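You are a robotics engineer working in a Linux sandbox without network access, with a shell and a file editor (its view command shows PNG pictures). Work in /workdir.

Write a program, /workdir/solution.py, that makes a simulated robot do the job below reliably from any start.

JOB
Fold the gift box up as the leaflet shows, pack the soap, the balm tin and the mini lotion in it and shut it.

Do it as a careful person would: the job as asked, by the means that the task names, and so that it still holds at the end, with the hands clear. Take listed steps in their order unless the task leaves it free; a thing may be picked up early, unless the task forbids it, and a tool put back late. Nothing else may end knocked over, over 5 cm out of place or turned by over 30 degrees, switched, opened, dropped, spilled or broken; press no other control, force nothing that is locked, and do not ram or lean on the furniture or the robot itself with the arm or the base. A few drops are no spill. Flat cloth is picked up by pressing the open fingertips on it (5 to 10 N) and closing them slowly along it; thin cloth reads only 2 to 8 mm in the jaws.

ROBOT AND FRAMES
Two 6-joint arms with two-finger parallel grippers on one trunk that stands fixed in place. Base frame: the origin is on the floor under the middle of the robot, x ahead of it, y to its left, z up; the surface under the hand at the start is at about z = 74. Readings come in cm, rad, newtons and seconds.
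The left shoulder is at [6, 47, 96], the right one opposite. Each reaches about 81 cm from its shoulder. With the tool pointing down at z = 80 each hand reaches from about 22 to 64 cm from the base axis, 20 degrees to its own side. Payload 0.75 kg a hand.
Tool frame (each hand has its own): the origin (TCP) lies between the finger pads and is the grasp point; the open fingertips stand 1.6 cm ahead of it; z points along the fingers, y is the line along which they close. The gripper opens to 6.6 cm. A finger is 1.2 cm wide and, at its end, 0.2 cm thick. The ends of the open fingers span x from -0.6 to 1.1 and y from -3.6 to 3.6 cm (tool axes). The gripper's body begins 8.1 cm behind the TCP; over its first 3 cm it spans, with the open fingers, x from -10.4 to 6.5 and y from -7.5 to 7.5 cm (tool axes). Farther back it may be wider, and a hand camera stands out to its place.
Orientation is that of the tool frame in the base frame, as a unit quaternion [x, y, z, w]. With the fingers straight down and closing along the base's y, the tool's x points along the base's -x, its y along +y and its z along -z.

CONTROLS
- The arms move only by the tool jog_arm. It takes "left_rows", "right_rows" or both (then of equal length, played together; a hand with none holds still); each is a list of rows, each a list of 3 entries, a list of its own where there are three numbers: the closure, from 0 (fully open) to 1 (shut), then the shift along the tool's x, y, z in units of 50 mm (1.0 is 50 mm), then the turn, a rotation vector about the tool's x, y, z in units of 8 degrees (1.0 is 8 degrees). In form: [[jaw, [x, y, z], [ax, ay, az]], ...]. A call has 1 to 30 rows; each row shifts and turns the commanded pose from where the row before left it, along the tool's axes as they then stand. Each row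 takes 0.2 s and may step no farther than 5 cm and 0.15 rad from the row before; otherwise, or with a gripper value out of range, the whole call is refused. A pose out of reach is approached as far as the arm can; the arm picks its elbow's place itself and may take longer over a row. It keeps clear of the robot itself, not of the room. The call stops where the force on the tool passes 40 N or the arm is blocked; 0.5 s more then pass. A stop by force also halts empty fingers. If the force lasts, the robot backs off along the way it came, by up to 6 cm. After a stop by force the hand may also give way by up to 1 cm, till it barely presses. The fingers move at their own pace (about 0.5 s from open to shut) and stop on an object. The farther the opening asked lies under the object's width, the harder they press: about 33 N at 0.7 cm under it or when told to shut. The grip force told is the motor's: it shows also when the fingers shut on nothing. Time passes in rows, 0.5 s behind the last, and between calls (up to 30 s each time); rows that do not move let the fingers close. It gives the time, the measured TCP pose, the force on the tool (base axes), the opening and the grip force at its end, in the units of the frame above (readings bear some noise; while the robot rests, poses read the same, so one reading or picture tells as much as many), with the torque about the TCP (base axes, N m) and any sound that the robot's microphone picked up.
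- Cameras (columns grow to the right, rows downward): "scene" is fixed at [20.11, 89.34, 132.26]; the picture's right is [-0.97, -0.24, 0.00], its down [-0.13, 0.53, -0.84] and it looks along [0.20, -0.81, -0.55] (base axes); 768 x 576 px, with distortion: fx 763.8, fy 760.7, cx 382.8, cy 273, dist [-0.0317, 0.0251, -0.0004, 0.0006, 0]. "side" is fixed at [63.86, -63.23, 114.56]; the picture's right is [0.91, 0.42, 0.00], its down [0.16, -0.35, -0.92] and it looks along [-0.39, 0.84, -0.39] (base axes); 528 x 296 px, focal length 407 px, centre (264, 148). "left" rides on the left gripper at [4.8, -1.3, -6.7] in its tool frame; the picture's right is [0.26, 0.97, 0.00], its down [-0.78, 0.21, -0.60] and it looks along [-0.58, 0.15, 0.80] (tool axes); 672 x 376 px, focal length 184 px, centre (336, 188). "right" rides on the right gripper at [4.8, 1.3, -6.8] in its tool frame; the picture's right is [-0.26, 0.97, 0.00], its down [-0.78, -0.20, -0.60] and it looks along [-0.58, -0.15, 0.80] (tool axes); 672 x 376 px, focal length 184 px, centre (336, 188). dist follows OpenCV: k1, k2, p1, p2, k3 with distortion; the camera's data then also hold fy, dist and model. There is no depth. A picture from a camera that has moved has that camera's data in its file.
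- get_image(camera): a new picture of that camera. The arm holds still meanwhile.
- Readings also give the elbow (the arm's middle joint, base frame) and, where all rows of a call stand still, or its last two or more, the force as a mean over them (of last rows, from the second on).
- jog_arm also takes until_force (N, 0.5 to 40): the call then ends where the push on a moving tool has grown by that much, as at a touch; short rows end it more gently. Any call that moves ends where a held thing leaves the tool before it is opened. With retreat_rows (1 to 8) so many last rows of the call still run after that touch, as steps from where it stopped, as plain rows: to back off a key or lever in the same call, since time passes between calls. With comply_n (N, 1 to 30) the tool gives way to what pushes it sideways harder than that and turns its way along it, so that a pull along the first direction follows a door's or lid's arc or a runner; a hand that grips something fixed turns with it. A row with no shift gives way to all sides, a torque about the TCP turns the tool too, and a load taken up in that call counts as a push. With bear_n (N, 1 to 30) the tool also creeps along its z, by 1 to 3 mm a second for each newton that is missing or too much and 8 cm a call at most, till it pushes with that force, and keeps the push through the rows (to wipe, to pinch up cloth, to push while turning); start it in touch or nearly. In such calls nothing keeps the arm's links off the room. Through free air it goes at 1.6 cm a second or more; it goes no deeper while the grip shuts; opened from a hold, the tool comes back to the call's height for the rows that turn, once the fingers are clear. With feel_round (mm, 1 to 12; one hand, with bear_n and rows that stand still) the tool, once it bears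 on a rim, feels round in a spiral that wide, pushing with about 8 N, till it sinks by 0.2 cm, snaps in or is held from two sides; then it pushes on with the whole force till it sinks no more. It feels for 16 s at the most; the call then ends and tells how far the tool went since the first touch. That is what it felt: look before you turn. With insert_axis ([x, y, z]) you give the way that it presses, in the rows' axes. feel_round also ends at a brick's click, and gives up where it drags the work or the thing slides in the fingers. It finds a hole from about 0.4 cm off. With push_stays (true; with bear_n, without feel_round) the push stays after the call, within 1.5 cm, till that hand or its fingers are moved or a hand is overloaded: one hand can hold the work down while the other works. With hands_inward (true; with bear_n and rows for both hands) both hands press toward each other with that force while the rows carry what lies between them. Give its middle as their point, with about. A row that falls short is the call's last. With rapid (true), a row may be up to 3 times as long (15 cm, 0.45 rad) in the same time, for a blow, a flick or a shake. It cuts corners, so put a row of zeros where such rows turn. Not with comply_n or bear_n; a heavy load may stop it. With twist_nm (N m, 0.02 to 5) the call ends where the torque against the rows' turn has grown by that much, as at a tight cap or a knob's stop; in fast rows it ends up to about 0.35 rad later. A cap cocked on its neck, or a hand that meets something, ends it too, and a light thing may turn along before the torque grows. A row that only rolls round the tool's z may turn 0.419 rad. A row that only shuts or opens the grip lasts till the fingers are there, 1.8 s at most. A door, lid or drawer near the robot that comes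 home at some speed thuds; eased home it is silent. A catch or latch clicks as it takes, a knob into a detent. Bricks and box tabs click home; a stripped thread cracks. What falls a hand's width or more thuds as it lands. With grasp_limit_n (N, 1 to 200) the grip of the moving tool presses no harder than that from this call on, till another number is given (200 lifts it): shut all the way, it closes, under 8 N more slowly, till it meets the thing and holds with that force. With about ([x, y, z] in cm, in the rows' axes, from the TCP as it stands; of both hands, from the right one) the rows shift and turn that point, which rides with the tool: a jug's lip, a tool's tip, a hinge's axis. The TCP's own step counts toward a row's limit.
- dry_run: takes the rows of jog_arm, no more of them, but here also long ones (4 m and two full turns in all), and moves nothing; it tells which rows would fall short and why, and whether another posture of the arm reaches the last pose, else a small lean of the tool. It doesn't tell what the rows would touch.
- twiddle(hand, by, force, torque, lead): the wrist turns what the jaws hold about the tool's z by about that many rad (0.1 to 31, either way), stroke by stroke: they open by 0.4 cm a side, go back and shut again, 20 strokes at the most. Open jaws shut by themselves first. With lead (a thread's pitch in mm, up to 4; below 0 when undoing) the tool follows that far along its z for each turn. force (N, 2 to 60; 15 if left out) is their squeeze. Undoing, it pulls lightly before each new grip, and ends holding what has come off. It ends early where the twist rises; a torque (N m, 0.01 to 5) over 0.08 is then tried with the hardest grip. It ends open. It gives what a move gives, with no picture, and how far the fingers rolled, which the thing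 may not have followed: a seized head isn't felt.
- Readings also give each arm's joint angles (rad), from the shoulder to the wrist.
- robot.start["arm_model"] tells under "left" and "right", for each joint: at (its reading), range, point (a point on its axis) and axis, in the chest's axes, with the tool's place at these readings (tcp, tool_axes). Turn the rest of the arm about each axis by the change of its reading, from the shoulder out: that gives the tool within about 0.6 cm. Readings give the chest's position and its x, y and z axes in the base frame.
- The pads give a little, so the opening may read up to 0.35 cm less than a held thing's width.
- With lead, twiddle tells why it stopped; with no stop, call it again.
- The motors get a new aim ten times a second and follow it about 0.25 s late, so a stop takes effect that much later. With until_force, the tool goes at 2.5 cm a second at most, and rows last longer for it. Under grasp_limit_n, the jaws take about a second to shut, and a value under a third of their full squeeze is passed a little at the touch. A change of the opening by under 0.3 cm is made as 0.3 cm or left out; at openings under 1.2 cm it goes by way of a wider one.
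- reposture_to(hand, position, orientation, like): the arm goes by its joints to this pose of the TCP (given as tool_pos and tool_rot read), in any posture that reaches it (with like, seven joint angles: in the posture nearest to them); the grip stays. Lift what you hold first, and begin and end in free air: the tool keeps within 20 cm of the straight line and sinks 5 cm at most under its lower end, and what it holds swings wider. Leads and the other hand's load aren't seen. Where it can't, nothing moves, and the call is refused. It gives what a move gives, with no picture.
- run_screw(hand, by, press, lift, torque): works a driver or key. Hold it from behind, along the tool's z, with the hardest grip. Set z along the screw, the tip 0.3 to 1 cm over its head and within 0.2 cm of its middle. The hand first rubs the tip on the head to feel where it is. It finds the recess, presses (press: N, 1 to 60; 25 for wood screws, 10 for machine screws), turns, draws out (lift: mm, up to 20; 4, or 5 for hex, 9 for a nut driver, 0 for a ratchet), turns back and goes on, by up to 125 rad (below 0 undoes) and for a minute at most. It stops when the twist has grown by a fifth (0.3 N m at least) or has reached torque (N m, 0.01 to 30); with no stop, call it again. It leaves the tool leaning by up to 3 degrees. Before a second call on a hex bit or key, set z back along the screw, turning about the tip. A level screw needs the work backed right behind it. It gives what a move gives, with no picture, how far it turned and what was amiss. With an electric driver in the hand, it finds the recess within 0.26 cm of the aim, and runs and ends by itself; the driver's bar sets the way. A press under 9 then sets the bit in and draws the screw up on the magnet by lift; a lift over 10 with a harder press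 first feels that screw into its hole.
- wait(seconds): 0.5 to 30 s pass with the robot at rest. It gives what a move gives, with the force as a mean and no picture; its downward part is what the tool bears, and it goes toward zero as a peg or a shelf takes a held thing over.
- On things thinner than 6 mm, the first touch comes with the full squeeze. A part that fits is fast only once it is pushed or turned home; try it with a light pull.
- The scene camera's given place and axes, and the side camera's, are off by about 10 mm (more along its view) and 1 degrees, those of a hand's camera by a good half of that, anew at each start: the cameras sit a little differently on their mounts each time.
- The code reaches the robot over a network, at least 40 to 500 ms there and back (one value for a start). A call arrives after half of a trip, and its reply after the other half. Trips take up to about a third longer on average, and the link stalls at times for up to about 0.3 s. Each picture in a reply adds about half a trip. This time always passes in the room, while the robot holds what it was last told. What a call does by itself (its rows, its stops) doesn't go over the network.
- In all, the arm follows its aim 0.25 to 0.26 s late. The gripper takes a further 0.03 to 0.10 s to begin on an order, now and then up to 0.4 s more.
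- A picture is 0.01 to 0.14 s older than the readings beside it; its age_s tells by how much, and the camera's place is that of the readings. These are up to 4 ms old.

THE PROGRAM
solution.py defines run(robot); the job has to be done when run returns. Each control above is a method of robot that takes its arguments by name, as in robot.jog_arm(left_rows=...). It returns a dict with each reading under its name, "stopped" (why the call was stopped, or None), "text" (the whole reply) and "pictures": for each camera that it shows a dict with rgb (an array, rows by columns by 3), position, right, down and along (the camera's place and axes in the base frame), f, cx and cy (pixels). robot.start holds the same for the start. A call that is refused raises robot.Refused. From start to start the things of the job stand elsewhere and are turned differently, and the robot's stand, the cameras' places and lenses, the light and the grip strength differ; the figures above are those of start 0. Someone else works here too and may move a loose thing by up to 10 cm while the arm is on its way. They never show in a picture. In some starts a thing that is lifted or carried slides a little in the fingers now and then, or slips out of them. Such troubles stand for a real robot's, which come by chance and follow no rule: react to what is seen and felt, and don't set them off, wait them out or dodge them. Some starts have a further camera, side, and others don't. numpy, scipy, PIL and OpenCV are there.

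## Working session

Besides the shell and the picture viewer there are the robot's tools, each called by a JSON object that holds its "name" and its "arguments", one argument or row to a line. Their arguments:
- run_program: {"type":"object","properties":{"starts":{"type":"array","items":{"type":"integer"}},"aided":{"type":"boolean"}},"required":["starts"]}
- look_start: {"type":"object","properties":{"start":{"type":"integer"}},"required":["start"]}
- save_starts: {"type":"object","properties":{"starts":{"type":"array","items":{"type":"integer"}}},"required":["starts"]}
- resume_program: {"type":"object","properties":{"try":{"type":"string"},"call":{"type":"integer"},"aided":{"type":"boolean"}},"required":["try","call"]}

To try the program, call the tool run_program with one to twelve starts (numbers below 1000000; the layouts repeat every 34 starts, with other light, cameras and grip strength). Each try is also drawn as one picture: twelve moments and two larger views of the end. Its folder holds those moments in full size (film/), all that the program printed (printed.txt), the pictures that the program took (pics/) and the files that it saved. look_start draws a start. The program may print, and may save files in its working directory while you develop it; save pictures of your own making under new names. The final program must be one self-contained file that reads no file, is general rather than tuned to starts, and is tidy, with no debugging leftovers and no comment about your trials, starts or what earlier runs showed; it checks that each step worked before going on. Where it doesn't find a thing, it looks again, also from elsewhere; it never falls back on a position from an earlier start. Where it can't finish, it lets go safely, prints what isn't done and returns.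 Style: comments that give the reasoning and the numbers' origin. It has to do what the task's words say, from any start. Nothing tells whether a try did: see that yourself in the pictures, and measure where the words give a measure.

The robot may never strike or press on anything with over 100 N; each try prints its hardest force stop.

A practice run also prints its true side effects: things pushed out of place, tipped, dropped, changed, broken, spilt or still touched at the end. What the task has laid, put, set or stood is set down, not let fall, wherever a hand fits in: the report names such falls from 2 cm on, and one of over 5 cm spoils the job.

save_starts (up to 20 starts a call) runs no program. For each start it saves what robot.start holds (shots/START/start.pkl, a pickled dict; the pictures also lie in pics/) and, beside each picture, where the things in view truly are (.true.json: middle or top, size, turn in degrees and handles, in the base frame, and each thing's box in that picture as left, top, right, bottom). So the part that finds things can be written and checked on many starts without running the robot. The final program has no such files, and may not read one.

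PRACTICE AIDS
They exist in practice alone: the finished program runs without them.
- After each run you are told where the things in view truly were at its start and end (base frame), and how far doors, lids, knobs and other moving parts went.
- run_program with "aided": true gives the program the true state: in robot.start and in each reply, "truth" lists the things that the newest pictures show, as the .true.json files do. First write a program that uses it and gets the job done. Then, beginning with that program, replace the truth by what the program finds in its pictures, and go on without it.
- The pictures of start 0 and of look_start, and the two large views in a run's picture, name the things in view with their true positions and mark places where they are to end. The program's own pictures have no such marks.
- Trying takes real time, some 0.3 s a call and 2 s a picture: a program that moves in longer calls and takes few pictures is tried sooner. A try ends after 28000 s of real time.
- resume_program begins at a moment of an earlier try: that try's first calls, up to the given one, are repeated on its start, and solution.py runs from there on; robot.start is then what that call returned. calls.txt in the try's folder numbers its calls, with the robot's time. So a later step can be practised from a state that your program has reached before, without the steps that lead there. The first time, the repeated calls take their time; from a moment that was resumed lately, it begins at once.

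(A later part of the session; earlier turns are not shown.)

```bash
cd /workdir && cat src/1_base.py src/2_vision.py | head -n 520
```

```text
"""Fold the gift box as its leaflet shows, pack the soap, the tin and the lotion, and shut the lid.

Units are cm, N and degrees; joint angles are in rad. Most moves are given in the box frame: origin on the table
under the middle of the box's floor, X along the front wall away from the robot, Y toward the lid, Z up.

Three facts shape the work:
- The hands are read some degrees off, so both arms are first calibrated against the blank's known outline.
- A crease gives elastically for about 12 degrees and then keeps only 0.55 to 0.6 of the angle it was held at,
  so whatever is to stand square is bent to about 145 degrees and held there for a while.
- The card is light and slides, so one hand holds it while the other folds.
"""
import contextlib
import itertools
import math

import cv2
import numpy as np
from scipy.ndimage import uniform_filter
from scipy.spatial import ConvexHull
from scipy.spatial.transform import Rotation

TABLE = 74.0            # height of the table, from the task
BOARD = TABLE + 0.8     # top of the board that the goods lie on
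EX, EY, EZ = np.eye(3)


class Stuck(Exception):
    """A step can't be done."""


class Bumped(Exception):
    """A move was cut short: by force, by a slip, or at the end of an arm's reach."""


# ---------------------------------------------------------------------------------------------- geometry

def V(*numbers):
    return np.array(numbers, float)


def norm(v):
    return float(np.linalg.norm(v))


def unit(v):
    return np.asarray(v, float) / norm(v)


def cosd(angle):
    return math.cos(math.radians(angle))


def sind(angle):
    return math.sin(math.radians(angle))


def between(low, high):
    """Angles to try for a crease: close enough together for the edge fit to take over."""
    return range(low, high + 1, 4)


def turn(rotvec):
    return cv2.Rodrigues(np.asarray(rotvec, float))[0]


def rot(axis, angle):
    return turn(unit(axis) * math.radians(angle))


def rz(angle):
    return rot(EZ, angle)


def frame(z, x):
    """The tool orientation whose fingers point along z and whose x lies nearest to the given one."""
    z = unit(z)
    x = unit(x - z * (x @ z))
    return np.column_stack([x, np.cross(z, x), z])


def lean(toward_x, toward_y, x=-EY):
    """Fingers down, the wrist leaning by these angles. By default the jaws close along X."""
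    return frame(-V(math.tan(math.radians(toward_x)), math.tan(math.radians(toward_y)), 1), x)


DOWN = frame(-EZ, -EX)      # fingers straight down, jaws along Y
TIP = V(0.25, 0, 1.6)       # middle of the fingertips' edge in the tool frame, from the task
OPEN = 6.6                  # the widest opening


def lowest_tip(R, side=None, opening=0.0):
    """The lower corner of a leaning fingertip, which is 1.2 wide: of the finger on the given side, if open."""
    y = 0 if side is None else np.sign(R[:, 1] @ side) * opening / 2
    return V(TIP[0] + 0.6 * np.clip(-5 * R[2, 0], -1, 1), y, TIP[2])


# -------------------------------------------------------------------------------------------- kinematics
# Lengths and axes are those of robot.start["arm_model"]; of the seven joints that are read, the third is fixed.

SHOULDER = {'left': V(6, 47, 96), 'right': V(6, -47, 96)}
JOINT_SIGNS = {'left': V(-1, 1, 1, -1, 1, -1), 'right': np.ones(6)}
UPPER_ARM, ELBOW_SKEW = math.hypot(30, 6), math.atan2(6, 30)
FOREARM, HAND = 30.0, 19.98
FLANGE = V([0, 0, 1], [0, 1, 0], [-1, 0, 0])


def joints(hand, reply):
    return V(*reply[hand + '_joint angles'])[[0, 1, 3, 4, 5, 6]] * JOINT_SIGNS[hand]


def forward(hand, q):
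    """The TCP's place and orientation, and its Jacobian (shift over turn)."""
    shoulder = turn(EZ * q[0])
    elbow = SHOULDER[hand] + shoulder @ V(math.sin(q[1] + ELBOW_SKEW), 0, math.cos(q[1] + ELBOW_SKEW)) * UPPER_ARM
    fore = shoulder @ turn(EY * (q[1] + q[2] - math.pi / 2))
    wrist = elbow + FOREARM * fore[:, 0]
    rolled = fore @ turn(EX * q[3])
    bent = rolled @ turn(EY * q[4])
    R = bent @ turn(EX * q[5]) @ FLANGE
    p = wrist + HAND * R[:, 2]
    axes = V(EZ, shoulder[:, 1], shoulder[:, 1], fore[:, 0], rolled[:, 1], bent[:, 0])
    points = V(SHOULDER[hand], SHOULDER[hand], elbow, wrist, wrist, wrist)
    return p, R, np.c_[np.cross(axes, p - points), axes].T


def inverse(hand, p, R):
    """The joints for a TCP pose, elbow up and wrist bent down; None if it is out of reach."""
    wrist = p - HAND * R[:, 2] - SHOULDER[hand]
    d = norm(wrist)
    if d > UPPER_ARM + FOREARM - 1e-3:
        return None
    q0 = math.atan2(wrist[1], wrist[0])
    q1 = math.acos(wrist[2] / d) - math.acos((UPPER_ARM**2 + d * d - FOREARM**2) / (2 * UPPER_ARM * d)) - ELBOW_SKEW
    q2 = math.pi - math.acos((UPPER_ARM**2 + FOREARM**2 - d * d) / (2 * UPPER_ARM * FOREARM)) + ELBOW_SKEW
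    M = (turn(EZ * q0) @ turn(EY * (q1 + q2 - math.pi / 2))).T @ R @ FLANGE.T
    return V(q0, q1, q2, math.atan2(M[1, 0], -M[2, 0]), math.acos(np.clip(M[0, 0], -1, 1)),
             math.atan2(M[0, 1], M[0, 2]))


# ---------------------------------------------------------------------------------------------- the card
# Measured on the flat blank, in the box frame. The ears hang on the side walls, the wings and the flap on the lid.

CARD = 0.27                         # thickness
HALF_X, HALF_Y = 8.65, 6.9          # the floor's creases
SIDE, EAR_Y = 4.76, 6.57            # height of a side wall; where its ears hinge
FRONT, TOP = 4.82, 0.68             # height of the front wall; width of its top
BACK, LID, WING_X = 4.81, 12.79, 8.17   # height of the back wall; depth and half width of the lid
SIDES = {'far': 1, 'near': -1}      # the sign of X


def cut_blank():
    """Per panel: its parent, a point of its crease, the axis that it folds up about, and its outline."""
    def both(points):
        return points + [(-x, y) for x, y in points[::-1]]

    panels = {
        'floor': (None, None, None, both([(HALF_X, -HALF_Y), (HALF_X, HALF_Y)])),
        'front_wall': ('floor', -EY * HALF_Y, -EX, both([(8.6, -6.9), (8.6, -11.72)])),
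        'wall_top': ('front_wall', -EY * 11.72, -EX, both([(8.4, -11.72), (8.4, -12.4)])),
        'inner_wall': ('wall_top', -EY * 12.4, -EX, both([(8.35, -12.4), (8.05, -16.9)])),
        'back_wall': ('floor', EY * HALF_Y, EX, both([(8.5, 6.9), (8.5, 11.71)])),
        'lid': ('back_wall', EY * 11.71, EX, both([(WING_X, 11.71), (WING_X, 24.5)])),
        'flap': ('lid', EY * 24.5, EX, both([(7.66, 24.5), (6.46, 28.34)]))}
    for end, s in SIDES.items():
        for name, parent, point, axis, outline in (
                ('side', 'floor', EX * s * HALF_X, -EY * s,
                 [(8.65, -6.57), (13.41, -6.57), (13.41, 6.57), (8.65, 6.57)]),
                ('front_ear', end + '_side', -EY * EAR_Y, -EX,
                 [(8.88, -6.57), (13.2, -6.57), (13.2, -10.7), (12.25, -12.45), (8.88, -12.45)]),
                ('back_ear', end + '_side', EY * EAR_Y, EX,
                 [(8.88, 6.57), (13.2, 6.57), (13.2, 10.2), (12.2, 12.05), (8.88, 12.05)]),
                ('wing', 'lid', EX * s * WING_X, -EY * s,
                 [(8.17, 12.36), (9.3, 12.7), (10.2, 13.55), (11.17, 14.88), (12.1, 16.7), (12.1, 22.27),
                  (8.17, 23.65)])):
            panels[f'{end}_{name}'] = (parent, point, axis, [(s * x, y) for x, y in outline])
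    return {name: (*hinge, np.c_[outline, np.zeros(len(outline))]) for name, (*hinge, outline) in panels.items()}


PANELS = cut_blank()
CREASES = list(PANELS)[1:]


def hangs_on(panel, crease):
    return panel is not None and (panel == crease or hangs_on(PANELS[panel][0], crease))


def edges_of(outline):
    """Start, end and outward normal of each edge of a convex outline."""
    for a, b in zip(outline, np.roll(outline, -1, 0)):
        out = np.cross(unit(b - a), EZ)
        yield a, b, out * np.sign(out @ (a - outline.mean(0)))


FENCES = [V(*[(*out, out @ a) for a, _, out in edges_of(outline)]) for *_, outline in PANELS.values()]


def within(k, points):
    """Which of these points of the flat blank lie on panel k."""
    return (points @ FENCES[k][:, :3].T < FENCES[k][:, 3]).all(1)


def sample_rims():
    """A point every 0.45 cm round each panel: its panel, its place, the edge's direction and outward normal."""
    rows = [(k, *(a + (b - a) * u), *unit(b - a), *out)
            for k, (*_, outline) in enumerate(PANELS.values()) for a, b, out in edges_of(outline)
            for n in [int(norm(b - a) / 0.45)] for u in (np.arange(n) + 0.5) / n]
    rows = V(*rows)
    return rows[:, 0].astype(int), rows[:, 1:4], rows[:, 4:7], rows[:, 7:]


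OWNER, RIM, ALONG, OUTWARD = sample_rims()
IS_CUT = ~np.any([within(k, RIM + 0.03 * OUTWARD) for k in range(len(PANELS))], 0)     # else it is a crease
MOVES_WITH = np.array([[hangs_on(panel, crease) for crease in CREASES] for panel in PANELS])[OWNER]


def fold_up(origin, B, angles):
    """Per panel the rotation and shift that take the flat blank's middle plane into the base frame."""
    poses = {'floor': (B, origin + B[:, 2] * CARD / 2)}
    for name, angle in zip(CREASES, angles):
        parent, point, axis, _ = PANELS[name]
        R, t = poses[parent]
        Q = rot(axis, angle)
        poses[name] = (R @ Q, t + R @ (point - Q @ point))
    return poses


def slabs(poses):
    """The corners of both faces of each panel."""
    return [np.r_[PANELS[name][3] - EZ * CARD / 2, PANELS[name][3] + EZ * CARD / 2] @ R.T + t
            for name, (R, t) in poses.items()]


# -------------------------------------------------------------------------------------------- seeing the card

def camera(picture):
    """A picture with its camera's place p, its axes R, and the colour measures that tell card from the rest."""
    u, _, v = np.linalg.svd(np.column_stack([picture['right'], picture['down'], picture['along']]))
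    r, g, b = np.moveaxis(picture['rgb'].astype(np.float32), -1, 0)
    # The card's redness is 0.3 or more in any light; table, board and cut edges stay under 0.15.
    return dict(picture, p=V(*picture['position']), R=u @ v, tone=np.dstack([r - g, (r - g) / (r + g + b + 12), g]))


def project(cam, points):
    d = (points - cam['p']) @ cam['R']
    z = np.maximum(d[..., 2], 0.3)
    x, y = d[..., 0] / z, d[..., 1] / z
    if 'dist' in cam:
        k1, k2, p1, p2, k3 = cam['dist']
        r = np.minimum(x * x + y * y, 1)
        g = 1 + k1 * r + k2 * r**2 + k3 * r**3
        x, y = x * g + 2 * p1 * x * y + p2 * (r + 2 * x * x), y * g + p1 * (r + 2 * y * y) + 2 * p2 * x * y
    return np.stack([cam['cx'] + cam['f'] * x, cam['cy'] + cam.get('fy', cam['f']) * y], -1)


def top_view(cam, image, centre, span, step):
    """The image as seen from straight above on the level plane through centre, and each cell's place."""
    ticks = np.arange(-int(span / step), int(span / step) + 1) * step
    x, y = np.meshgrid(ticks, ticks)
    cells = centre + np.dstack([x, y, 0 * x])
    return cv2.remap(image, project(cam, cells).astype(np.float32), None, cv2.INTER_LINEAR), cells


def is_red(tone):
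    return tone[..., 1] > 0.2


def is_backdrop(tone):
    """Neither card nor the robot, which is dark and may hide card."""
    return (tone[..., 1] < 0.12) & (tone[..., 2] > 45)


def is_table(tone):
    return (tone[..., 1] < -0.015) & (tone[..., 2] > 45)


def fill(mask, corners):
    cv2.fillConvexPoly(mask, cv2.convexHull((corners.clip(-8e3, 8e3) * 4).astype(np.int32)), 1, shift=2)


def silhouette(cam, poses):
    mask = np.zeros(cam['rgb'].shape[:2], np.uint8)
    for corners in slabs(poses):
        if ((corners - cam['p']) @ cam['R'][:, 2]).min() < 1:       # keep what lies before the lens
            corners = np.linspace(corners, np.roll(corners, -1, 0), 12).reshape(-1, 3)
            corners = corners[(corners - cam['p']) @ cam['R'][:, 2] > 1]
        if len(corners) > 2:
            fill(mask, project(cam, corners))
    return mask


def unhidden(cam, poses, points):
    """Which points have no card before them; the last 0.4 cm are their own panel."""
    clear = np.ones(len(points), bool)
    for k, (R, t) in enumerate(poses.values()):
        eye = (cam['p'] - t) @ R
        rays = (points - cam['p']) @ R
        share = -eye[2] / (rays[:, 2] + 1e-9)
        before = (share > 0) & ((1 - share) * np.linalg.norm(rays, axis=1) > 0.4)
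        clear &= ~(before & within(k, eye + rays * share[:, None]))
    return clear


def expected_edges(cam, poses, clearance):
    """The rim points that should show: as the border of the red, or as a brown cut edge with red on both sides.

    Gives their indices, places, pixels, the outward normals in the picture, and which are of the second kind.
    """
    Rs, shifts = (V(*part)[OWNER] for part in zip(*poses.values()))
    rim, along, outward = (np.einsum('nij,nj->ni', Rs, v) for v in (RIM, ALONG, OUTWARD))
    points = rim + shifts
    uv = project(cam, points)
    normal = (project(cam, points + 0.05 * along) - uv)[:, ::-1] * (1, -1)
    normal /= np.linalg.norm(normal, axis=1, keepdims=True) + 1e-9

    def across(shift):
        return ((project(cam, points + shift) - uv) * normal).sum(1)

    normal *= np.sign(across(0.05 * outward))[:, None]
    face, to_eye = Rs[:, :, 2] * CARD / 2, cam['p'] - points
    half_width = across(face)
    mask = silhouette(cam, poses)
    size = np.array(mask.shape[::-1])

    def covered(pixels):
        at = np.rint(uv + normal * (np.abs(half_width) + abs(pixels))[:, None] * np.sign(pixels)).astype(int)
        return mask[tuple(at.clip(0, size - 1).T[::-1])] > 0

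    in_view = (-to_eye @ cam['R'][:, 2] > 3) & (uv > 5).all(1) & (uv < size - 6).all(1)
    border = in_view & ~(covered(2.2) | covered(4) | covered(max(4, clearance)))
    line = (in_view & IS_CUT & ((outward * to_eye).sum(1) > 0) & (np.abs(half_width) > 0.45)
            & covered(3) & covered(-3) & unhidden(cam, poses, points))
    # At a cut edge the red ends with the face that is in sight, at a crease with the outer one.
    side = np.where(IS_CUT, np.sign((face * to_eye).sum(1)), np.sign(half_width)) * border
    i = np.flatnonzero(border | line)
    points = (points + face * side[:, None])[i]
    return i, points, project(cam, points), normal[i], line[i]


def across_edges(cam, uv, normal, steps):
    """The picture's tone at these steps along each normal."""
    at = (uv[:, None] + steps[None, :, None] * normal[:, None]).astype(np.float32)
    return cv2.remap(cam['tone'], at, None, cv2.INTER_LINEAR, borderMode=cv2.BORDER_REPLICATE)


def find_edges(cam, uv, normal, line, reach):
    """Search the picture along each normal: how many pixels off the edge truly lies, and whether it was found."""
    steps = np.arange(-reach - 3, reach + 4.0)
    tone = across_edges(cam, uv, normal, steps)
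    excess, red = tone[..., 0], tone[..., 1]
    step = (excess[:, 2:-4] - excess[:, 4:-2]) / 6 * (
        is_red(tone[:, :-6]) & is_backdrop(tone[:, 6:]) & (red[:, 5:-1] < 0.14))
    dip = (np.minimum(red[:, :-6], red[:, 6:]) - red[:, 3:-3]) / 0.07 * (is_red(tone[:, :-6]) & is_red(tone[:, 6:]))
    strength = np.where(line[:, None], dip, step) * np.exp(-0.5 * (steps[3:-3] / reach) ** 2)
    best, row = strength.argmax(1), np.arange(len(uv))[:, None]
    window = best[:, None] + np.arange(7)
    excess, red = excess[row, window], red[row, window]
    fall = np.maximum(excess[:, :-1] - excess[:, 1:], 0)
    depth = np.maximum(red[:, [0, 6]].min(1, keepdims=True) - red, 0)
    fine = np.where(line, depth @ np.arange(-3, 4) / (depth.sum(1) + 1e-6),
                    fall @ np.arange(-2.5, 3) / (fall.sum(1) + 1e-6))
    return steps[best + 3] + fine, strength.max(1) > 1


def evidence(cam, poses):
    """How many of the expected edge points the picture bears out, and how many it belies with even red or table."""
    _, _, uv, normal, line = expected_edges(cam, poses, 3)
    if not len(uv):
        return 0, 0
    found, tone = find_edges(cam, uv, normal, line, 3)[1], across_edges(cam, uv, normal, np.arange(-3, 4.0))
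    return found.sum(), (~found & (is_red(tone).all(1) | is_table(tone).all(1))).sum()


class World:
    """A Kalman estimate of all that the pictures tell, as one vector x with covariance P.

    Per arm: 6 joint offsets, a shift, and 6 errors of the camera's mount. Then the scene camera's 6 errors, the
    box (place, tilt, heading), the angles of the 14 creases, and 6 errors of the present picture alone.
    """
    AT = {'left': 0, 'right': 15, 'scene': 30}
    BOX, FOLD, OWN = 36, 42, 56
    NEAR, WIDE = (14, 9, 6, 4, 3, 2), (50, 36, 24, 16, 10, 6, 4, 3, 2)      # pixels searched, round by round

    def __init__(self, start):
        self.mount = {}
        for hand in SHOULDER:
            cam = camera(start['pictures'][hand])
            p, R, _ = forward(hand, joints(hand, start))
            self.mount[hand] = (cam['p'] - p) @ R, R.T @ cam['R']
        self.forget()

    def forget(self):
        # Spreads as the task gives them: a hand is 2 to 6 degrees off, the scene camera 1 cm and 1 degree, a
        # hand's camera half of that.
        arm = np.r_[np.radians([1.5, 1.2, 1.5, 3.5, 2, 2.5]), 0.25, 0.25, 0.4, [0.45] * 3, [0.009] * 3]
        spread = np.r_[arm, arm, [1.2] * 3, [0.015] * 3, 3, 3, 0.02, 0.001, 0.001, 0.1, [0.1] * 14, [1] * 6]
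        self.x, self.P = np.zeros(len(spread)), np.diag(spread**2)
        self.put((42, 10, TABLE), 0)        # the middle of the reach, where the search begins
        self.calibrating = True

    def box(self, x=None):
        """The box frame's origin and axes."""
        b = (self.x if x is None else x)[self.BOX:self.FOLD]
        return b[:3].copy(), turn((b[3], b[4], 0)) @ turn(EZ * b[5])

    @property
    def yaw(self):
        return math.degrees(self.x[self.BOX + 5])

    def poses(self, x):
        return fold_up(*self.box(x), x[self.FOLD:self.OWN])

    def angle(self, crease):
        return self.x[self.FOLD + CREASES.index(crease)]

    def doubt(self, first, spreads):
        for i, spread in enumerate(spreads, first):
            self.P[i, :] = self.P[:, i] = 0
            self.P[i, i] = spread**2

    def folded(self, crease, angle, spread):
        self.x[self.FOLD + CREASES.index(crease)] = angle
        self.doubt(self.FOLD + CREASES.index(crease), [spread])

    def put(self, origin, yaw, tilt=0):
        self.x[self.BOX:self.FOLD] = *origin, *np.radians([tilt * cosd(yaw), tilt * sind(yaw), yaw])

    def moved(self, cm, degrees, held=False):
        """A box in a pinch may stand 3 mm and 2 degrees off what is meant; a free one lies flat."""
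        if not held:
            self.put((*self.box()[0][:2], TABLE), self.yaw)
        self.doubt(self.BOX, (cm, cm, *((0.25, 0.03, 0.03) if held else (0.02, 0.001, 0.001)), math.radians(degrees)))

    def corrected(self, cam, x):
        """The camera where x puts it, and how its place and turn depend on x."""
        name = cam['name']
        i = self.AT[name]
        A = np.zeros((6, len(x)))
        A[:, self.OWN:] = np.eye(6)
        if name == 'scene':
            p, R = cam['told'][0] + x[i:i + 3], turn(x[i + 3:i + 6]) @ cam['told'][1]
            A[:, i:i + 6] = np.eye(6)
        else:
            tcp, tool, J = forward(name, cam['told'] + x[i:i + 6])
            offset, axes = self.mount[name]
            lever = tool @ (offset + x[i + 9:i + 12])
            p, R = tcp + x[i + 6:i + 9] + lever, tool @ turn(x[i + 12:i + 15]) @ axes
            J[:3] += np.cross(J[3:].T, lever).T
            A[:, i:i + 6], A[:3, i + 6:i + 9], A[:3, i + 9:i + 12], A[3:, i + 12:i + 15] = J, np.eye(3), tool, tool
        return dict(cam, p=p + x[self.OWN:self.OWN + 3], R=turn(x[self.OWN + 3:]) @ R), A

    def view(self, name, reply):
        cam = camera(reply['pictures'][name])
        told = cam['p'], cam['R']
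        if name != 'scene':         # a hand camera's place stands for the joint readings of that moment
            offset, axes = self.mount[name]
            tool = cam['R'] @ axes.T
            told = inverse(name, cam['p'] - tool @ offset, tool)
        self.x[self.OWN:] = 0
        return self.corrected(dict(cam, name=name, told=told), self.x)[0]

    def fit(self, cam, reaches=NEAR, rough=False):
        """Pull the model's edges onto the picture's. Nothing is changed unless they then agree."""
        self.x[self.OWN:] = 0
        self.doubt(self.OWN, np.repeat([0.07, 0.002], 3) * (0.3 if cam['name'] == 'scene' else 1))
        free = np.arange(0 if self.calibrating else self.BOX, len(self.x))
        prior, x = np.linalg.inv(self.P[np.ix_(free, free)]), self.x.copy()
        for reach in reaches:
            cam, A = self.corrected(cam, x)
            poses = self.poses(x)
            i, points, uv, normal, line = expected_edges(cam, poses, 0.6 * reach)
            if len(i) < 20:
                return False
            off, found = find_edges(cam, uv, normal, line, reach)
            found &= ~line | (reach < 10)       # thin lines are too alike for a wide search
            if found.sum() < 20:
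                return False
            i, points, uv, normal, off = (a[found] for a in (i, points, uv, normal, off))
            slope = np.stack([((project(cam, points + 0.01 * e) - uv) * normal).sum(1) / 0.01 for e in np.eye(3)], 1)
            J = -np.c_[slope, np.cross(points - cam['p'], slope)] @ A
            J[:, self.BOX:self.FOLD] = np.c_[slope, np.cross(points - self.box(x)[0], slope)]
            for k, crease in enumerate(CREASES):
                (R, t), (_, point, axis, _) = poses[crease], PANELS[crease]
                J[:, self.FOLD + k] = MOVES_WITH[i, k] * np.radians(np.cross(points - t - R @ point, slope) @ R @ axis)
            J, step, noise = J[:, free], np.zeros(len(free)), max(0.5, reach / 4)
            for _ in range(5):                  # least squares, with outliers weighted down
                weight = 1 / (1 + ((off - J @ step) / (1.5 * noise)) ** 2) / (2 * noise) ** 2
                H = J.T @ (J * weight[:, None]) + prior
                step = np.linalg.solve(H, J.T @ (weight * off) - prior @ (x - self.x)[free])
            x[free] += step
        agree = np.abs(off - J @ step) < 1
        borne_out, belied = evidence(self.corrected(cam, x)[0], self.poses(x))
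        least_share, most_belied = (0.45, 0.7) if rough else (0.6, 0.35)
        if agree.sum() < 40 or agree.mean() < least_share or belied > most_belied * borne_out:
            return False
        self.x = x
        self.P[np.ix_(free, free)] = np.linalg.inv(H)
        return True

    def misfit(self, cam, x):
        """A point for each edge point that is belied, and for each 0.5 square cm of red or table out of place.

        Those borne out count for less, since one edge of the picture may bear out several of the model.
        """
        poses, tone = self.poses(x), cam['tone']
        wrong = np.where(silhouette(cam, poses), is_table(tone), is_red(tone) & (tone[..., 0] > 12)).sum()
        borne_out, belied = evidence(cam, poses)
        return belied - 0.3 * borne_out + wrong * (norm(self.box()[0] - cam['p']) / cam['f']) ** 2 / 0.5

    def sweep(self, cams, creases, choices):
        """Set a crease, or several that go together, to the choice of angles that explains the pictures best."""
        creases, x = np.atleast_1d(creases), self.x.copy()
        k = [self.FOLD + CREASES.index(crease) for crease in creases]
        costs = [sum(self.misfit(cam, x) for cam in cams) + 0.05 * norm(x[k] - self.x[k]) for x[k] in choices]
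        for crease, angle in zip(creases, np.atleast_1d(choices[np.argmin(costs)])):
            self.folded(crease, angle, 4)

    def explain(self, cams, doubts, wide):
        """Fit the model to all pictures, with the doubtful creases looked for over their spans.

        Rough rounds come first: a crease is judged well only once the box itself is in place.
```

```bash
cd /workdir && cat src/1_base.py src/2_vision.py | tail -n +521; cat src/3_moving.py
```

```text
        """
        x, P = self.x.copy(), self.P.copy()
        for rough, sought in ((True, {}), (True, doubts), (False, doubts)):
            self.P, fitted = P.copy(), False
            for creases, choices in sought.items():
                self.sweep(cams, creases, choices)
            for cam in cams:
                fitted |= self.fit(cam, self.WIDE[1:] if wide and not fitted else self.NEAR, rough)
            wide &= not fitted
        if not fitted:
            self.x, self.P = x, P
        return fitted

    def find_box(self, cam, span, swing):
        """Slide and turn the card's outline over the red on the table, this far from where it is thought to be."""
        step, middle = 0.5, V(*self.box()[0][:2], TABLE + CARD)
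        tone, cells = top_view(cam, cam['tone'], middle, span + 30, step)
        votes = is_red(tone).astype(np.float32) - is_backdrop(tone)
        x, best = self.x.copy(), (0.4, None, None)      # 0.4: the least share of the outline that has to show
        for yaw in self.yaw + np.arange(-swing, swing, 3):
            x[self.BOX + 5] = math.radians(yaw)
            shape = np.zeros((161, 161), np.uint8)
            for corners in slabs(self.poses(x)):
                rays = corners - cam['p']
                shadow = cam['p'] + rays * (middle[2] - cam['p'][2]) / rays[:, 2:]
                fill(shape, (shadow - middle)[:, :2] / step + 80)
            kernel = (2.0 * shape - cv2.dilate(shape, np.ones((7, 7)))) / shape.sum()
            score = cv2.filter2D(votes, -1, kernel, borderType=cv2.BORDER_CONSTANT)
            score[np.abs(cells - middle).max(-1) > span] = 0
            if score.max() > best[0]:
                best = score.max(), cells.reshape(-1, 3)[score.argmax()], yaw
        if best[1] is not None:
            self.put(*best[1:])
            self.moved(3, 6)
        return best[1] is not None


# ------------------------------------------------------------------------------------------- seeing the goods
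# Per thing: length, width and height, and a drawing of its top as layers (from, to, width, colour) along its
# length. A layer without width is a disc.

GOODS = {
    'soap': ((7.5, 4.8, 2.2), [(-3.65, 3.65, 4.6, (178, 142, 150)), (-2.75, 2.75, 3.35, (207, 199, 175))]),
    'tin': ((4.9, 4.9, 2.0), [(0, 2.35, 0, (150, 152, 135)), (0, 1.87, 0, (58, 86, 65))]),
    'lotion': ((10.1, 3.8, 2.2), [(-4.95, 3, 3.6, (195, 120, 62)), (3, 5, 3.4, (214, 202, 177)),
                                  (-3.85, 2.3, 2.7, (216, 206, 182)), (-0.8, 0, 1.4, (217, 168, 120))])}
SYMMETRY = {'lotion': 360, 'tin': 1, 'soap': 180}       # degrees after which the top looks the same


def tints(rgb):
    """Brightness and two hues as logarithms, so that light and colour cast only add a constant."""
    r, g, b = np.moveaxis(np.log(rgb.astype(np.float32) + 12), -1, 0)
    return np.dstack([(r + g + b) / 3, 2 * (r - g), 2 * (b - g)])


def drawing(name, yaw, step):
    """The top's tints, slightly blurred as a camera shows them, and weights that cover the top alone."""
    size, layers = GOODS[name]
    n = int(0.56 * size[0] / step)
    x, y = np.meshgrid(*[np.arange(-3 * n - 1, 3 * n + 2) * step / 3] * 2)
    u, v = x * cosd(yaw) + y * sind(yaw), y * cosd(yaw) - x * sind(yaw)
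    rgba = np.zeros((*x.shape, 4), np.float32)
    for a, b, width, colour in layers:
        rgba[(u > a) & (u < b) & (abs(v) < width / 2) if width else np.hypot(u, v) < b] = (*colour, 1)
    rgba = cv2.resize(rgba, (2 * n + 1, 2 * n + 1), interpolation=cv2.INTER_AREA)
    soft, top = cv2.GaussianBlur(rgba, (0, 0), 0.14 / step), (rgba[..., 3] > 0.6).astype(np.float32)
    return tints(soft[..., :3] / np.maximum(soft[..., 3:], 0.01)), top / top.sum()


def match(cam, name, centre, span, step, yaws):
    """The best correlation of the drawing with the picture, less tolls for the wrong hue and for what is hidden.

    Gives the score, the place and the yaw. What is nearly black is a finger, or lies outside the picture.
    """
    blur = 0.08 * cam['f'] / norm(centre - cam['p'])        # the drawings leave out print finer than 2 mm
    rgb, cells = top_view(cam, cv2.GaussianBlur(cam['rgb'], (0, 0), blur), centre, span + 6, step)
    shown = cv2.erode((rgb.max(2) > 42).astype(np.float32), np.ones((2 * int(0.3 / step) + 1,) * 2))
    seen, best = np.moveaxis(tints(rgb), -1, 0) * shown, (-9, centre, 0)
    for yaw in yaws:
        drawn, weights = drawing(name, yaw, step)
        drawn = np.moveaxis(drawn, -1, 0)
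        share = np.maximum(cv2.filter2D(shown, -1, weights), 0.01)

        def mean(image, pattern=1):
            return cv2.filter2D(image, -1, weights * pattern) / share

        level, due = V(*map(mean, seen)), V(*(mean(shown, tint) for tint in drawn))
        contrast = np.maximum(mean((seen**2).sum(0)) - (level**2).sum(0), 0)
        own = np.maximum(mean(shown, (drawn**2).sum(0)) - (due**2).sum(0), 1e-3)
        shared = sum(map(mean, seen, drawn)) - (level * due).sum(0)
        score = shared / np.sqrt(own * (contrast + 0.05 * own)) - 0.4 * ((level - due)[1:] ** 2).sum(0)
        score -= 0.5 * (1 - share)
        score[(np.abs(cells - centre).max(-1) > span) | (share < 0.6)] = -9
        if score.max() > best[0]:
            best = score.max(), cells.reshape(-1, 3)[score.argmax()], yaw
    return best


def find_good(cam, name, around, span, least=0.55):
    """The point under a thing's middle and its heading, if it lies within span of a point at that height; else None.

    A top in full view scores about 0.8, one in the hand's shadow 0.5 or more, anything else under 0.5.
    """
    height = EZ * GOODS[name][0][2]
    _, top, yaw = match(cam, name, around + height, span, 0.3, range(0, SYMMETRY[name], 10))
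    score, top, yaw = match(cam, name, top, 0.6, 0.1, yaw + np.arange(-7.5, 8, 1.5))
    return (top - height, yaw) if score > least else None


def find_lying(cam, name, around, span):
    """The same for a thing that may lie on the board, the table or the box's floor: the colour round it tells."""
    found = (find_good(cam, name, V(*around[:2], BOARD), span) or find_good(cam, name, V(*around[:2], TABLE), span))
    if found:
        (length, width, _), (under, yaw) = GOODS[name][0], found
        tone, cells = top_view(cam, cam['tone'], V(*under[:2], TABLE), 8, 0.25)
        gap = (np.abs((cells - under) @ rz(yaw))[..., :2] - (length / 2, width / 2)).max(-1)
        tone = tone[(gap > 0.5) & (gap < 2)]
        red, table, other = is_red(tone).sum(), is_table(tone).sum(), is_backdrop(tone).sum()
        z = TABLE + CARD if red > other else TABLE if table > 0.55 * other else BOARD
        found = find_good(cam, name, V(*under[:2], z), 2) or found
    return found


# A thing that has slipped out of the hand may lie on any face, or aslant. It is then known by its colours alone.
BACKDROPS = V((112, 131, 111), (170, 145, 105), (150, 50, 42))      # table, board and card in the drawings' light
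ROUNDNESS = {'soap': (12, 12), 'tin': (2, 12), 'lotion': (6, 5)}    # of outline and edge: 2 is round, more is square


def skin(name):
    """A thing as a rounded block, in small facets: their middles, and their normals times their areas."""
    half, (plan, edge) = V(*GOODS[name][0]) / 2, ROUNDNESS[name]
    ticks = np.linspace(-1, 1, 7)
    points = V(*(p for p in itertools.product(ticks, ticks, ticks[::2]) if np.abs(p).max() == 1))
    size = np.linalg.norm(np.c_[np.linalg.norm(points[:, :2], plan, axis=1), points[:, 2]], edge, axis=1)
    hull = ConvexHull(points / size[:, None] * half)
    a, b, c = hull.points[hull.simplices.T]
    return (a + b + c) / 3, hull.equations[:, :3] * np.linalg.norm(np.cross(b - a, c - a), axis=1)[:, None] / 2


def others_in_view(cams, name, around):
    """Points round each of the other things that lie label up near by."""
    for other in GOODS.keys() - {name}:
        if found := next(filter(None, (find_lying(cam, other, around, 15) for cam in cams[::2])), None):
            yield found[0] + EZ * GOODS[other][0][2] / 2 + 1.12 * skin(other)[0] @ rz(found[1]).T


def votes(cam, name, poses, others, points):
    """What a picture says of each point: 1 for the thing's hues, less than 0 for others, 0 if it may be hidden."""
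    backdrops, own = tints(BACKDROPS[None])[0], tints(V(*(layer[3] for layer in GOODS[name][1]))[None])[0]
    seen, table = tints(cv2.GaussianBlur(cam['rgb'], (0, 0), 0.7)), is_table(cam['tone'])
    if table.sum() > 2000:      # the table's known colour takes out the light and the colour cast
        seen += backdrops[0] - np.median(seen[table], 0)
    seen[..., 1] = np.maximum(seen[..., 1], own[:, 1].min() if name == 'tin' else -9)       # a deeper green is green
    near, other = (np.min([np.linalg.norm((seen - tint)[..., 1:], axis=2) for tint in palette], 0)
                   for palette in (own, backdrops))
    other[cv2.erode(silhouette(cam, poses), np.ones((5, 5))) > 0] = 1       # before the card, little is mistaken
    # The tin mirrors what is round it, so a foreign hue tells less against it.
    vote = np.clip((np.minimum(other, 0.4) - near) / 0.1, -0.5 if name == 'tin' else -2, 1).astype(np.float32)
    redness = cam['tone'][..., 1]
    vote[(seen[..., 0] < backdrops[0, 0] - 0.6) & (redness > -0.08) & (redness < 0.2)] = 0      # the robot
    taken = np.zeros(vote.shape, np.uint8)
    for hull in others:
        fill(taken, project(cam, hull))
    _, patch, stats, _ = cv2.connectedComponentsWithStats((vote > 0).astype(np.uint8))
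    too_wide = stats[:, cv2.CC_STAT_AREA] > (12 * cam['f'] / norm(points.mean((0, 1)) - cam['p'])) ** 2
    vote[(vote > 0) & (too_wide[patch] | (taken > 0))] = 0      # the room's floor and the labels are much like the tin
    said = cv2.remap(vote, project(cam, points).astype(np.float32), None, cv2.INTER_LINEAR)
    return said * unhidden(cam, poses, points.reshape(-1, 3)).reshape(said.shape)


def find_body(cams, name, poses, around, span, level=False):
    """The pose in which a thing's outlines take in most votes: their mean, its middle, and its axes, longest first.

    The best of many random poses are varied ever more finely. If level, it lies flat at around's height.
    The mean is 0.55 to 0.95 where the thing is and under 0.35 elsewhere; for the tin, 0.25 to 0.85 and under 0.1.
    """
    (facets, normals), (length, _, height), step = skin(name), GOODS[name][0], 0.25
    ticks = np.arange(-span - length / 2, span + length / 2, step)
    heights = around[2] + np.arange(-0.5, 2.8, step) if level else TABLE + np.arange(-0.5, 11, step)
    cells = np.stack(np.meshgrid(around[0] + ticks, around[1] + ticks, heights, indexing='ij'), -1)
    others = [] if level else list(others_in_view(cams, name, around))
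    said = np.stack([votes(cam, name, poses, others, cells.reshape(len(ticks), -1, 3)) for cam in cams], -1)
    said = said.reshape(*cells.shape[:3], -1)
    said[[0, -1]] = said[:, [0, -1]] = said[:, :, [0, -1]] = -2
    said[cells[..., 0] > 58] = -2           # the leaflet's white is too like the labels' cream
    sights, rng = V(*(unit(cam['p'] - around) for cam in cams)), np.random.default_rng(0)
    shift, spin = (V(1, 1, 0), EZ) if level else np.ones((2, 3))
    likely = np.maximum(uniform_filter(said.mean(-1), 6), 0).ravel() ** 4 + 1e-12
    middles = cells.reshape(-1, 3)[rng.choice(len(likely), 4000, p=likely / likely.sum())]
    middles = middles * shift + (around + EZ * height / 2) * (1 - shift)
    axes = Rotation.from_rotvec(rng.normal(0, 1.5, middles.shape) * spin)
    for spread in 0.8 ** np.arange(14):
        Rs = axes.as_matrix()
        at = np.rint((middles[:, None] + facets @ Rs.swapaxes(1, 2) - cells[0, 0, 0]) / step).astype(int)
        areas = np.maximum(normals @ (sights @ Rs).swapaxes(1, 2), 0)
        scores = (said[tuple(np.moveaxis(at.clip(0, np.subtract(cells.shape[:3], 1)), -1, 0))] * areas).sum((1, 2))
        best = np.argsort(-scores + 1e3 * (middles[:, 2] > TABLE + 6.5))[:100]      # nothing holds it higher up
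        body = scores[best[0]] / areas[best[0]].sum(), middles[best[0]], Rs[best[0]]
        kin = np.repeat(best, 12)
        noise = rng.normal(0, spread, (2, len(kin), 3)) * (np.arange(len(kin)) % 12 > 0)[:, None]
        middles, axes = middles[kin] + 0.7 * shift * noise[0], Rotation.from_rotvec(0.3 * spin * noise[1]) * axes[kin]
    return body

# ------------------------------------------------------------------------------------------------ moving

class Arm:
    """Turns true poses and wished-for forces into rows for jog_arm.

    The joints are springs with friction. Each is commanded beyond its goal: by its sag, by its friction in the
    direction it last moved, by what it missed at its last rest in free air, and by the twist that makes the force.
    """
    FRICTION = V(0.0028, 0.013, 0.007, 0.0045, 0.003, 0.0055)       # rad, from the lag of the joint readings
    STIFFNESS = V(88, 250, 220, 50, 80, 15)                         # N m per rad, from their lag under load
    SHOULDER_END = 1.21                                             # rad, just short of the second joint's range

    def __init__(self, hand, reply, world):
        self.hand, self.world = hand, world
        self.tip, self.missed = TIP, np.zeros(6)
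        self.read(reply)
        self.opening = min(self.width, OPEN)
        self.restart(self.q + self.sag(self.q))

    def read(self, reply):
        self.q, self.width = joints(self.hand, reply), reply[self.hand + '_gripper_width']
        self.posture = reply[self.hand + '_joint angles']

    def restart(self, command, play=0):
        """Drop what is queued and go on from where the arm is, with this as the robot's present command."""
        self.rows, self.play, self.force = [], play + np.zeros(6), np.zeros(3)
        self.meant, self.command, self.sent = self.q, command, command

    def sag(self, q):
        """Gravity's share of the lag; at the shoulder it grows as the upper arm leans out."""
        return self.missed + V(0, -0.0062 - 0.028 * math.sin(q[1] + ELBOW_SKEW), -0.0065, 0, -0.003, 0)

    def errors(self):
        i = World.AT[self.hand]
        return self.world.x[i:i + 6], self.world.x[i + 6:i + 9]

    def pose(self, q):
        """The TCP's true place and orientation at these joint readings."""
        offsets, shift = self.errors()
        p, R, _ = forward(self.hand, q + offsets)
        return p + shift, R

    def solve(self, point, R, tip=TIP):
        offsets, shift = self.errors()
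        q = inverse(self.hand, point - R @ tip - shift, R)
        if q is None:
            raise Bumped(f'the {self.hand} hand falls short')
        return q - offsets

    def reaches(self, point, R):
        """With room to spare to the ends of the joints' ranges, and with the wrist not straight."""
        try:
            q = self.solve(point, R)
        except Bumped:
            return False
        return q[1] < 1.18 and q[2] < 2.85 and 0.3 < q[4] < 2.05 and abs(q[[3, 5]]).max() < 2.8

    def aim(self, q):
        """Queue the rows to the joints q, each with the command that it leaves."""
        self.play = np.clip(self.play + (q - self.meant) / 0.002, -1, 1)
        _, R, J = forward(self.hand, q)
        free = q + self.sag(q) + self.FRICTION * self.play
        twist = J.T @ np.r_[self.force, np.cross(R @ self.tip, self.force)] / 100 / self.STIFFNESS
        if twist[1] > 0:        # far out, the arm presses only as hard as the shoulder's range allows
            twist *= np.clip((self.SHOULDER_END - free[1]) / twist[1], 0, 1)
        for n in itertools.count(1):
            commands = np.linspace(self.command, free + twist, n + 1)
            poses = [forward(self.hand, command) for command in commands]
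            steps = V(*[((p1 - p0) @ R0, Rotation.from_matrix(R0.T @ R1).as_rotvec())
                        for (p0, R0, _), (p1, R1, _) in zip(poses, poses[1:])])
            if (np.linalg.norm(steps, axis=2) < (4.9, 0.148)).all():        # a row's limits are 5 cm and 0.15 rad
                break
        self.meant, self.command = q, commands[-1]
        self.rows += [([self.closure(), (shift / 5).tolist(), (np.degrees(w) / 8).tolist()], command)
                      for (shift, w), command in zip(steps, commands[1:])]

    def closure(self):
        return float(np.clip(1 - self.opening / OPEN, 0, 1))

    def take(self, n):
        """The next n rows off the queue, filled up with rows that stand still."""
        rows = []
        for row, self.sent in self.rows[:n]:
            rows.append(row)
        del self.rows[:n]
        return rows + (n - len(rows)) * [[self.closure(), [0, 0, 0], [0, 0, 0]]]

    def line(self, point, R, tip, force, opening=None, n=None, step=2.5):
        """Straight to the point, with the orientation, the force and the opening blended along the way."""
        p, R0 = self.pose(self.meant)
        start, force0, opening0, self.tip = p + R0 @ tip, self.force, self.opening, tip
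        w = Rotation.from_matrix(R0.T @ R).as_rotvec()
        n = n or max(1, math.ceil(max(norm(point - start) / step, norm(w) / 0.13, norm(force - force0) / 5)))
        for u in np.arange(1, n + 1) / n:
            self.force = force0 + (force - force0) * u
            self.opening = opening0 if opening is None else opening0 + (opening - opening0) * u
            self.aim(self.solve(start + (point - start) * u, R0 @ turn(w * u), tip))

    def travel(self, point, R, tip=TIP, opening=None, pace=1):
        """By the joints, so that the wrist never winds up, but not sinking under the straight line."""
        q0, q1 = self.meant, self.solve(point, R, tip)
        p, R0 = self.pose(q0)
        start, self.tip, self.force = p + R0 @ tip, tip, np.zeros(3)
        self.opening = self.opening if opening is None else opening
        n = int(max(norm(point - start) / 4, abs(q1 - q0).max() / 0.14) / pace) + 1
        for u in np.arange(1, n + 1) / n:
            q = q0 + (q1 - q0) * u
            p, R = self.pose(q)
            sunk = (start + (point - start) * u - p - R @ tip)[2]
            q[1] -= max(sunk, 0) / norm((p - SHOULDER[self.hand])[:2])
            self.aim(q)

    def settle(self):
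        """At rest in free air, what is left of the error is taken off all later commands."""
        if norm(self.pose(self.q)[0] - self.pose(self.meant)[0]) > 2.2:     # more than sag and friction explain
            raise Bumped(f'the {self.hand} hand is held up')
        self.missed += (self.meant - self.q) * np.where(abs(self.play) > 0.9, 1, 0.5)


class Hands:
    """Both arms and the cameras. Points, orientations and forces are in the box frame (origin, axes B)."""

    def __init__(self, robot):
        self.robot, self.world = robot, World(robot.start)
        self.left, self.right = self.arms = [Arm(hand, robot.start, self.world) for hand in SHOULDER]
        self.origin, self.B = self.world.box()
        self.cameras = ['scene', 'left']        # those that the box is followed with
        self.pinching = None        # the arm that has the box by a wall
        self.doubts = {}            # the creases being worked, each with the angles that it may stand at
        self.clicks = 0             # of tabs going home, as heard so far
        self.last_known = {}        # per thing, where it was last seen or held

    def base(self, point):
        return self.origin + self.B @ point

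    def local(self, point):
        return (point - self.origin) @ self.B

    def at(self, arm, tip=None, measured=False):
        """Where a point of the tool is meant to be once the queued rows have run, or where it is now."""
        p, R = arm.pose(arm.q if measured else arm.meant)
        return self.local(p + R @ (arm.tip if tip is None else tip))

    def attitude(self, arm):
        return self.B.T @ arm.pose(arm.meant)[1]

    def to(self, arm, point=None, R=None, tip=None, force=(0, 0, 0), **how):
        """Queue a straight move; what is left out stays as it is, but for the force."""
        tip = arm.tip if tip is None else tip
        arm.line(self.base(self.at(arm, tip) if point is None else point),
                 self.B @ (self.attitude(arm) if R is None else R), tip, self.B @ force, **how)

    def go(self, settle=False, **options):
        """Play the queued rows of both arms together."""
        moving = [arm for arm in self.arms if arm.rows]
        while any(arm.rows for arm in moving):
            n = min(30, max(len(arm.rows) for arm in moving))
            reply = self.robot.jog_arm(**{arm.hand + '_rows': arm.take(n) for arm in moving}, **options)
            self.clicks += reply['text'].count('click')
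            for arm in self.arms:
                arm.read(reply)
                if reply['stopped']:        # the robot then takes the measured poses of both arms as its commands
                    arm.restart(arm.q)
            if reply['stopped'] or 'out of reach' in reply['text']:
                raise Bumped(reply['stopped'] or 'out of reach')
        for arm in moving * settle:
            arm.settle()

    def up(self, arm, z=9):
        """Queue a lift to the height z, drawing in if need be. A push is eased off first, or it drags the card."""
        if arm.force.any():
            self.to(arm, tip=TIP)
            self.to(arm, self.at(arm) + EZ * 0.4, n=2)
        point, R = self.at(arm, TIP), self.B @ self.attitude(arm)
        if point[2] < z:
            point[2] = z
            wrist = self.base(point) - R @ (TIP + HAND * EZ) - SHOULDER[arm.hand]
            spare = math.sqrt(59**2 - wrist[2]**2) - norm(wrist[:2])        # the arm is 60.6 long up to the wrist
            self.to(arm, point + min(spare, 0) * unit(wrist * (1, 1, 0)) @ self.B, tip=TIP)

    def over(self, arm, point, R, tip=TIP, opening=None, z=9):
        """Go to a point from above, by way of the height z; the last 1.5 cm with the error just measured."""
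        self.up(arm, z)
        x, y, _ = self.at(arm, TIP)
        if arm is self.left and x * point[0] < -9 and min(y, point[1]) < 4:
            arm.travel(self.base((0, 6, z)), self.B @ R, tip, opening)      # round the right hand
        arm.travel(self.base((*point[:2], max(z, point[2] + 1.5))), self.B @ R, tip, opening)
        for above in (1.5, 0):
            self.to(arm, point + EZ * above)
            self.go(settle=True)

    def hold(self, arm, x, y, R, force):
        """Press the card on the table with the shut fingers, unless they do so already."""
        if not arm.force.any() or norm(self.at(arm)[:2] - (x, y)) > 1.5:
            self.over(arm, (x, y, 1.1), R, lowest_tip(R), 0)
            self.to(arm, (x, y, CARD), force=-EZ * force)
            self.go()

    def release(self, arm, opening=2.6, z=9, back=5):
        """Queue: open the fingers a little and draw them out along their own length."""
        self.to(arm, opening=max(opening, arm.opening), n=3)
        self.to(arm, self.at(arm) - back * self.attitude(arm)[:, 2])
        self.up(arm, z)
        if arm is self.pinching:
            self.pinching = None
            self.world.moved(1, 3)
            self.origin, self.B = self.world.box()

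    def park(self, arm, z=12):
        """Up and aside, out of the other hand's way and the scene camera's view of the box."""
        self.up(arm, z)
        arm.travel(V(32, 40 if arm is self.left else -22, 98), DOWN)
        self.go(settle=True)

    def rebase(self, arm):
        """Rows only add to the robot's command, which is unknown at first and after a stop: give it a whole pose."""
        arm.missed = np.zeros(6)
        command = arm.q + arm.sag(arm.q) + arm.FRICTION * arm.play
        p, R, _ = forward(arm.hand, command)
        with contextlib.suppress(self.robot.Refused):       # then the readings are all there is to go by
            arm.read(self.robot.reposture_to(hand=arm.hand, position=p.tolist(), like=list(arm.posture),
                                             orientation=Rotation.from_matrix(R).as_quat().tolist()))
        arm.restart(command, arm.play)

    def let_go(self):
        """After a mishap the hands open and leave: the higher one first, while the other keeps the card down."""
        for arm in self.arms:
            arm.restart(arm.sent)
        for arm in sorted(self.arms, key=lambda arm: -self.at(arm, TIP)[2]):
            z = 20 if arm is self.left else 12
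            for _ in range(3):
                try:
                    self.to(arm, opening=min(arm.width + 1.5, OPEN), n=3)
                    self.go(grasp_limit_n=200)
                    self.release(arm, z=z, back=5 * (self.at(arm)[2] < z))
                    self.go()
                    self.rebase(arm)
                    break
                except Bumped:
                    arm.restart(arm.sent)

    # ---------------------------------------------------------------------------------------------- looking

    def picture(self, name):
        return self.world.view(name, self.robot.get_image(camera=name))

    def overlook(self, x=0):
        """The left hand high over the box, from where it sees all of it."""
        self.up(self.left, 22)
        self.left.travel(self.origin + rz(self.world.yaw) @ V(x, 12, 25), rz(self.world.yaw) @ lean(0, 22), TIP, OPEN)
        self.go(settle=True)

    def glance(self, cm, degrees, doubts, lost=False):
        """Fit the model to new pictures, given how far the box may have moved. Tells whether they fitted."""
        world, cams = self.world, [self.picture(name) for name in self.cameras]
        if self.at(self.left)[2] > 20:      # the better view comes first: from there the hand sees all of the box
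            cams.reverse()
        world.moved(cm, degrees, held=self.pinching is not None)
        fitted = world.explain(cams, doubts, lost and any(world.find_box(cam, 15, 45) for cam in cams) or cm > 1)
        if fitted:
            self.origin, self.B = world.box()
        return fitted

    def look(self, cm=0.5, degrees=2, **rests):
        """See how the box stands; rests are the angles to try for further creases than those being worked.

        If nothing fits, an arm may hide it. Else someone has moved it: the hands clear the view and it is searched for.
        """
        doubts, busy = {**rests, **self.doubts}, [arm for arm in self.arms if arm.force.any() or arm is self.pinching]
        if self.glance(cm, degrees, doubts):
            return
        if self.left not in busy:
            self.overlook(-3)
            if self.glance(cm, degrees, doubts):
                return
        for aside in (0, -8, 6):
            self.let_go()
            self.park(self.right)
            self.overlook(aside)
            if self.glance(cm, degrees, doubts, lost=True):
                if busy:
                    raise Bumped('the hands had to let go')
                return
        raise Stuck('the box is not to be seen')

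    # Fingertip places, leans and headings that spread over the postures used later, clear of all that is on the table.
    SURVEY = {
        'left': [(40, 20, 90, 0, 0, 180), (44, 16, 82, 10, 25, 270), (32, 14, 84, -7, 36, 270),
                 (34, 20, 81, 0, 30, 180), (38, 30, 84, 0, 20, 90), (48, 18, 84, -15, -10, 20),
                 (42, 32, 82, 15, -10, 90), (48, 24, 82, -20, 0, 180)],
        'right': [(36, 0, 90, 0, -15, 180), (40, 8, 82, -25, -30, 200), (38, 10, 82, -15, -42, 270),
                  (42, 6, 86, -5, -40, 270), (30, 4, 81, 12, -25, 270), (36, 6, 84, -15, -25, 100),
                  (40, 4, 84, -30, -10, 180), (32, 8, 82, 0, -35, 180)]}

    def calibrate(self, arm):
        """Look at the flat blank from each survey pose, and tell whether most of the pictures fitted."""
        good = 0
        for x, y, z, lean_x, lean_y, heading in self.SURVEY[arm.hand]:
            arm.travel(V(x, y, z), lean(lean_x, lean_y, rz(heading) @ EX), TIP, OPEN)
            self.go(settle=True)
            good += self.world.fit(self.picture(arm.hand), World.WIDE[0 if good < 3 else 3:])
        self.park(arm)
        return good >= 6

    def sight_blank(self, arm, y):
        """A first fit, by the scene camera or, since an arm may stand in its way, by a hand from over the table."""
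        self.world.forget()
        if arm:
            arm.travel(V(36, y, 101), lean(-12, 0, -EX), TIP, OPEN)
            self.go(settle=True)
        cam = self.picture(arm.hand if arm else 'scene')
        seen = self.world.find_box(cam, 35, 180) and self.world.fit(cam, World.WIDE[1:])
        self.origin, self.B = self.world.box()
        if arm:
            self.park(arm)
        return seen

    def survey(self):
        """Find the blank and learn the errors of arms and cameras; anew if it hasn't lain still meanwhile."""
        world = self.world
        for arm in (self.right, self.left):
            self.rebase(arm)
            self.park(arm)
        for eye in ((None, 0), (self.left, 14), (self.right, 0), (self.left, 26), (None, 0)):
            if self.sight_blank(*eye) and all(self.calibrate(arm) for arm in self.arms):
                if not world.fit(self.picture('scene'), World.WIDE[2:] if eye[0] else World.NEAR):
                    if not eye[0]:
                        continue
                    self.cameras = ['left']
                world.calibrating = False
                self.origin, self.B = world.box()
                return
        raise Stuck('the blank is not to be seen')
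```

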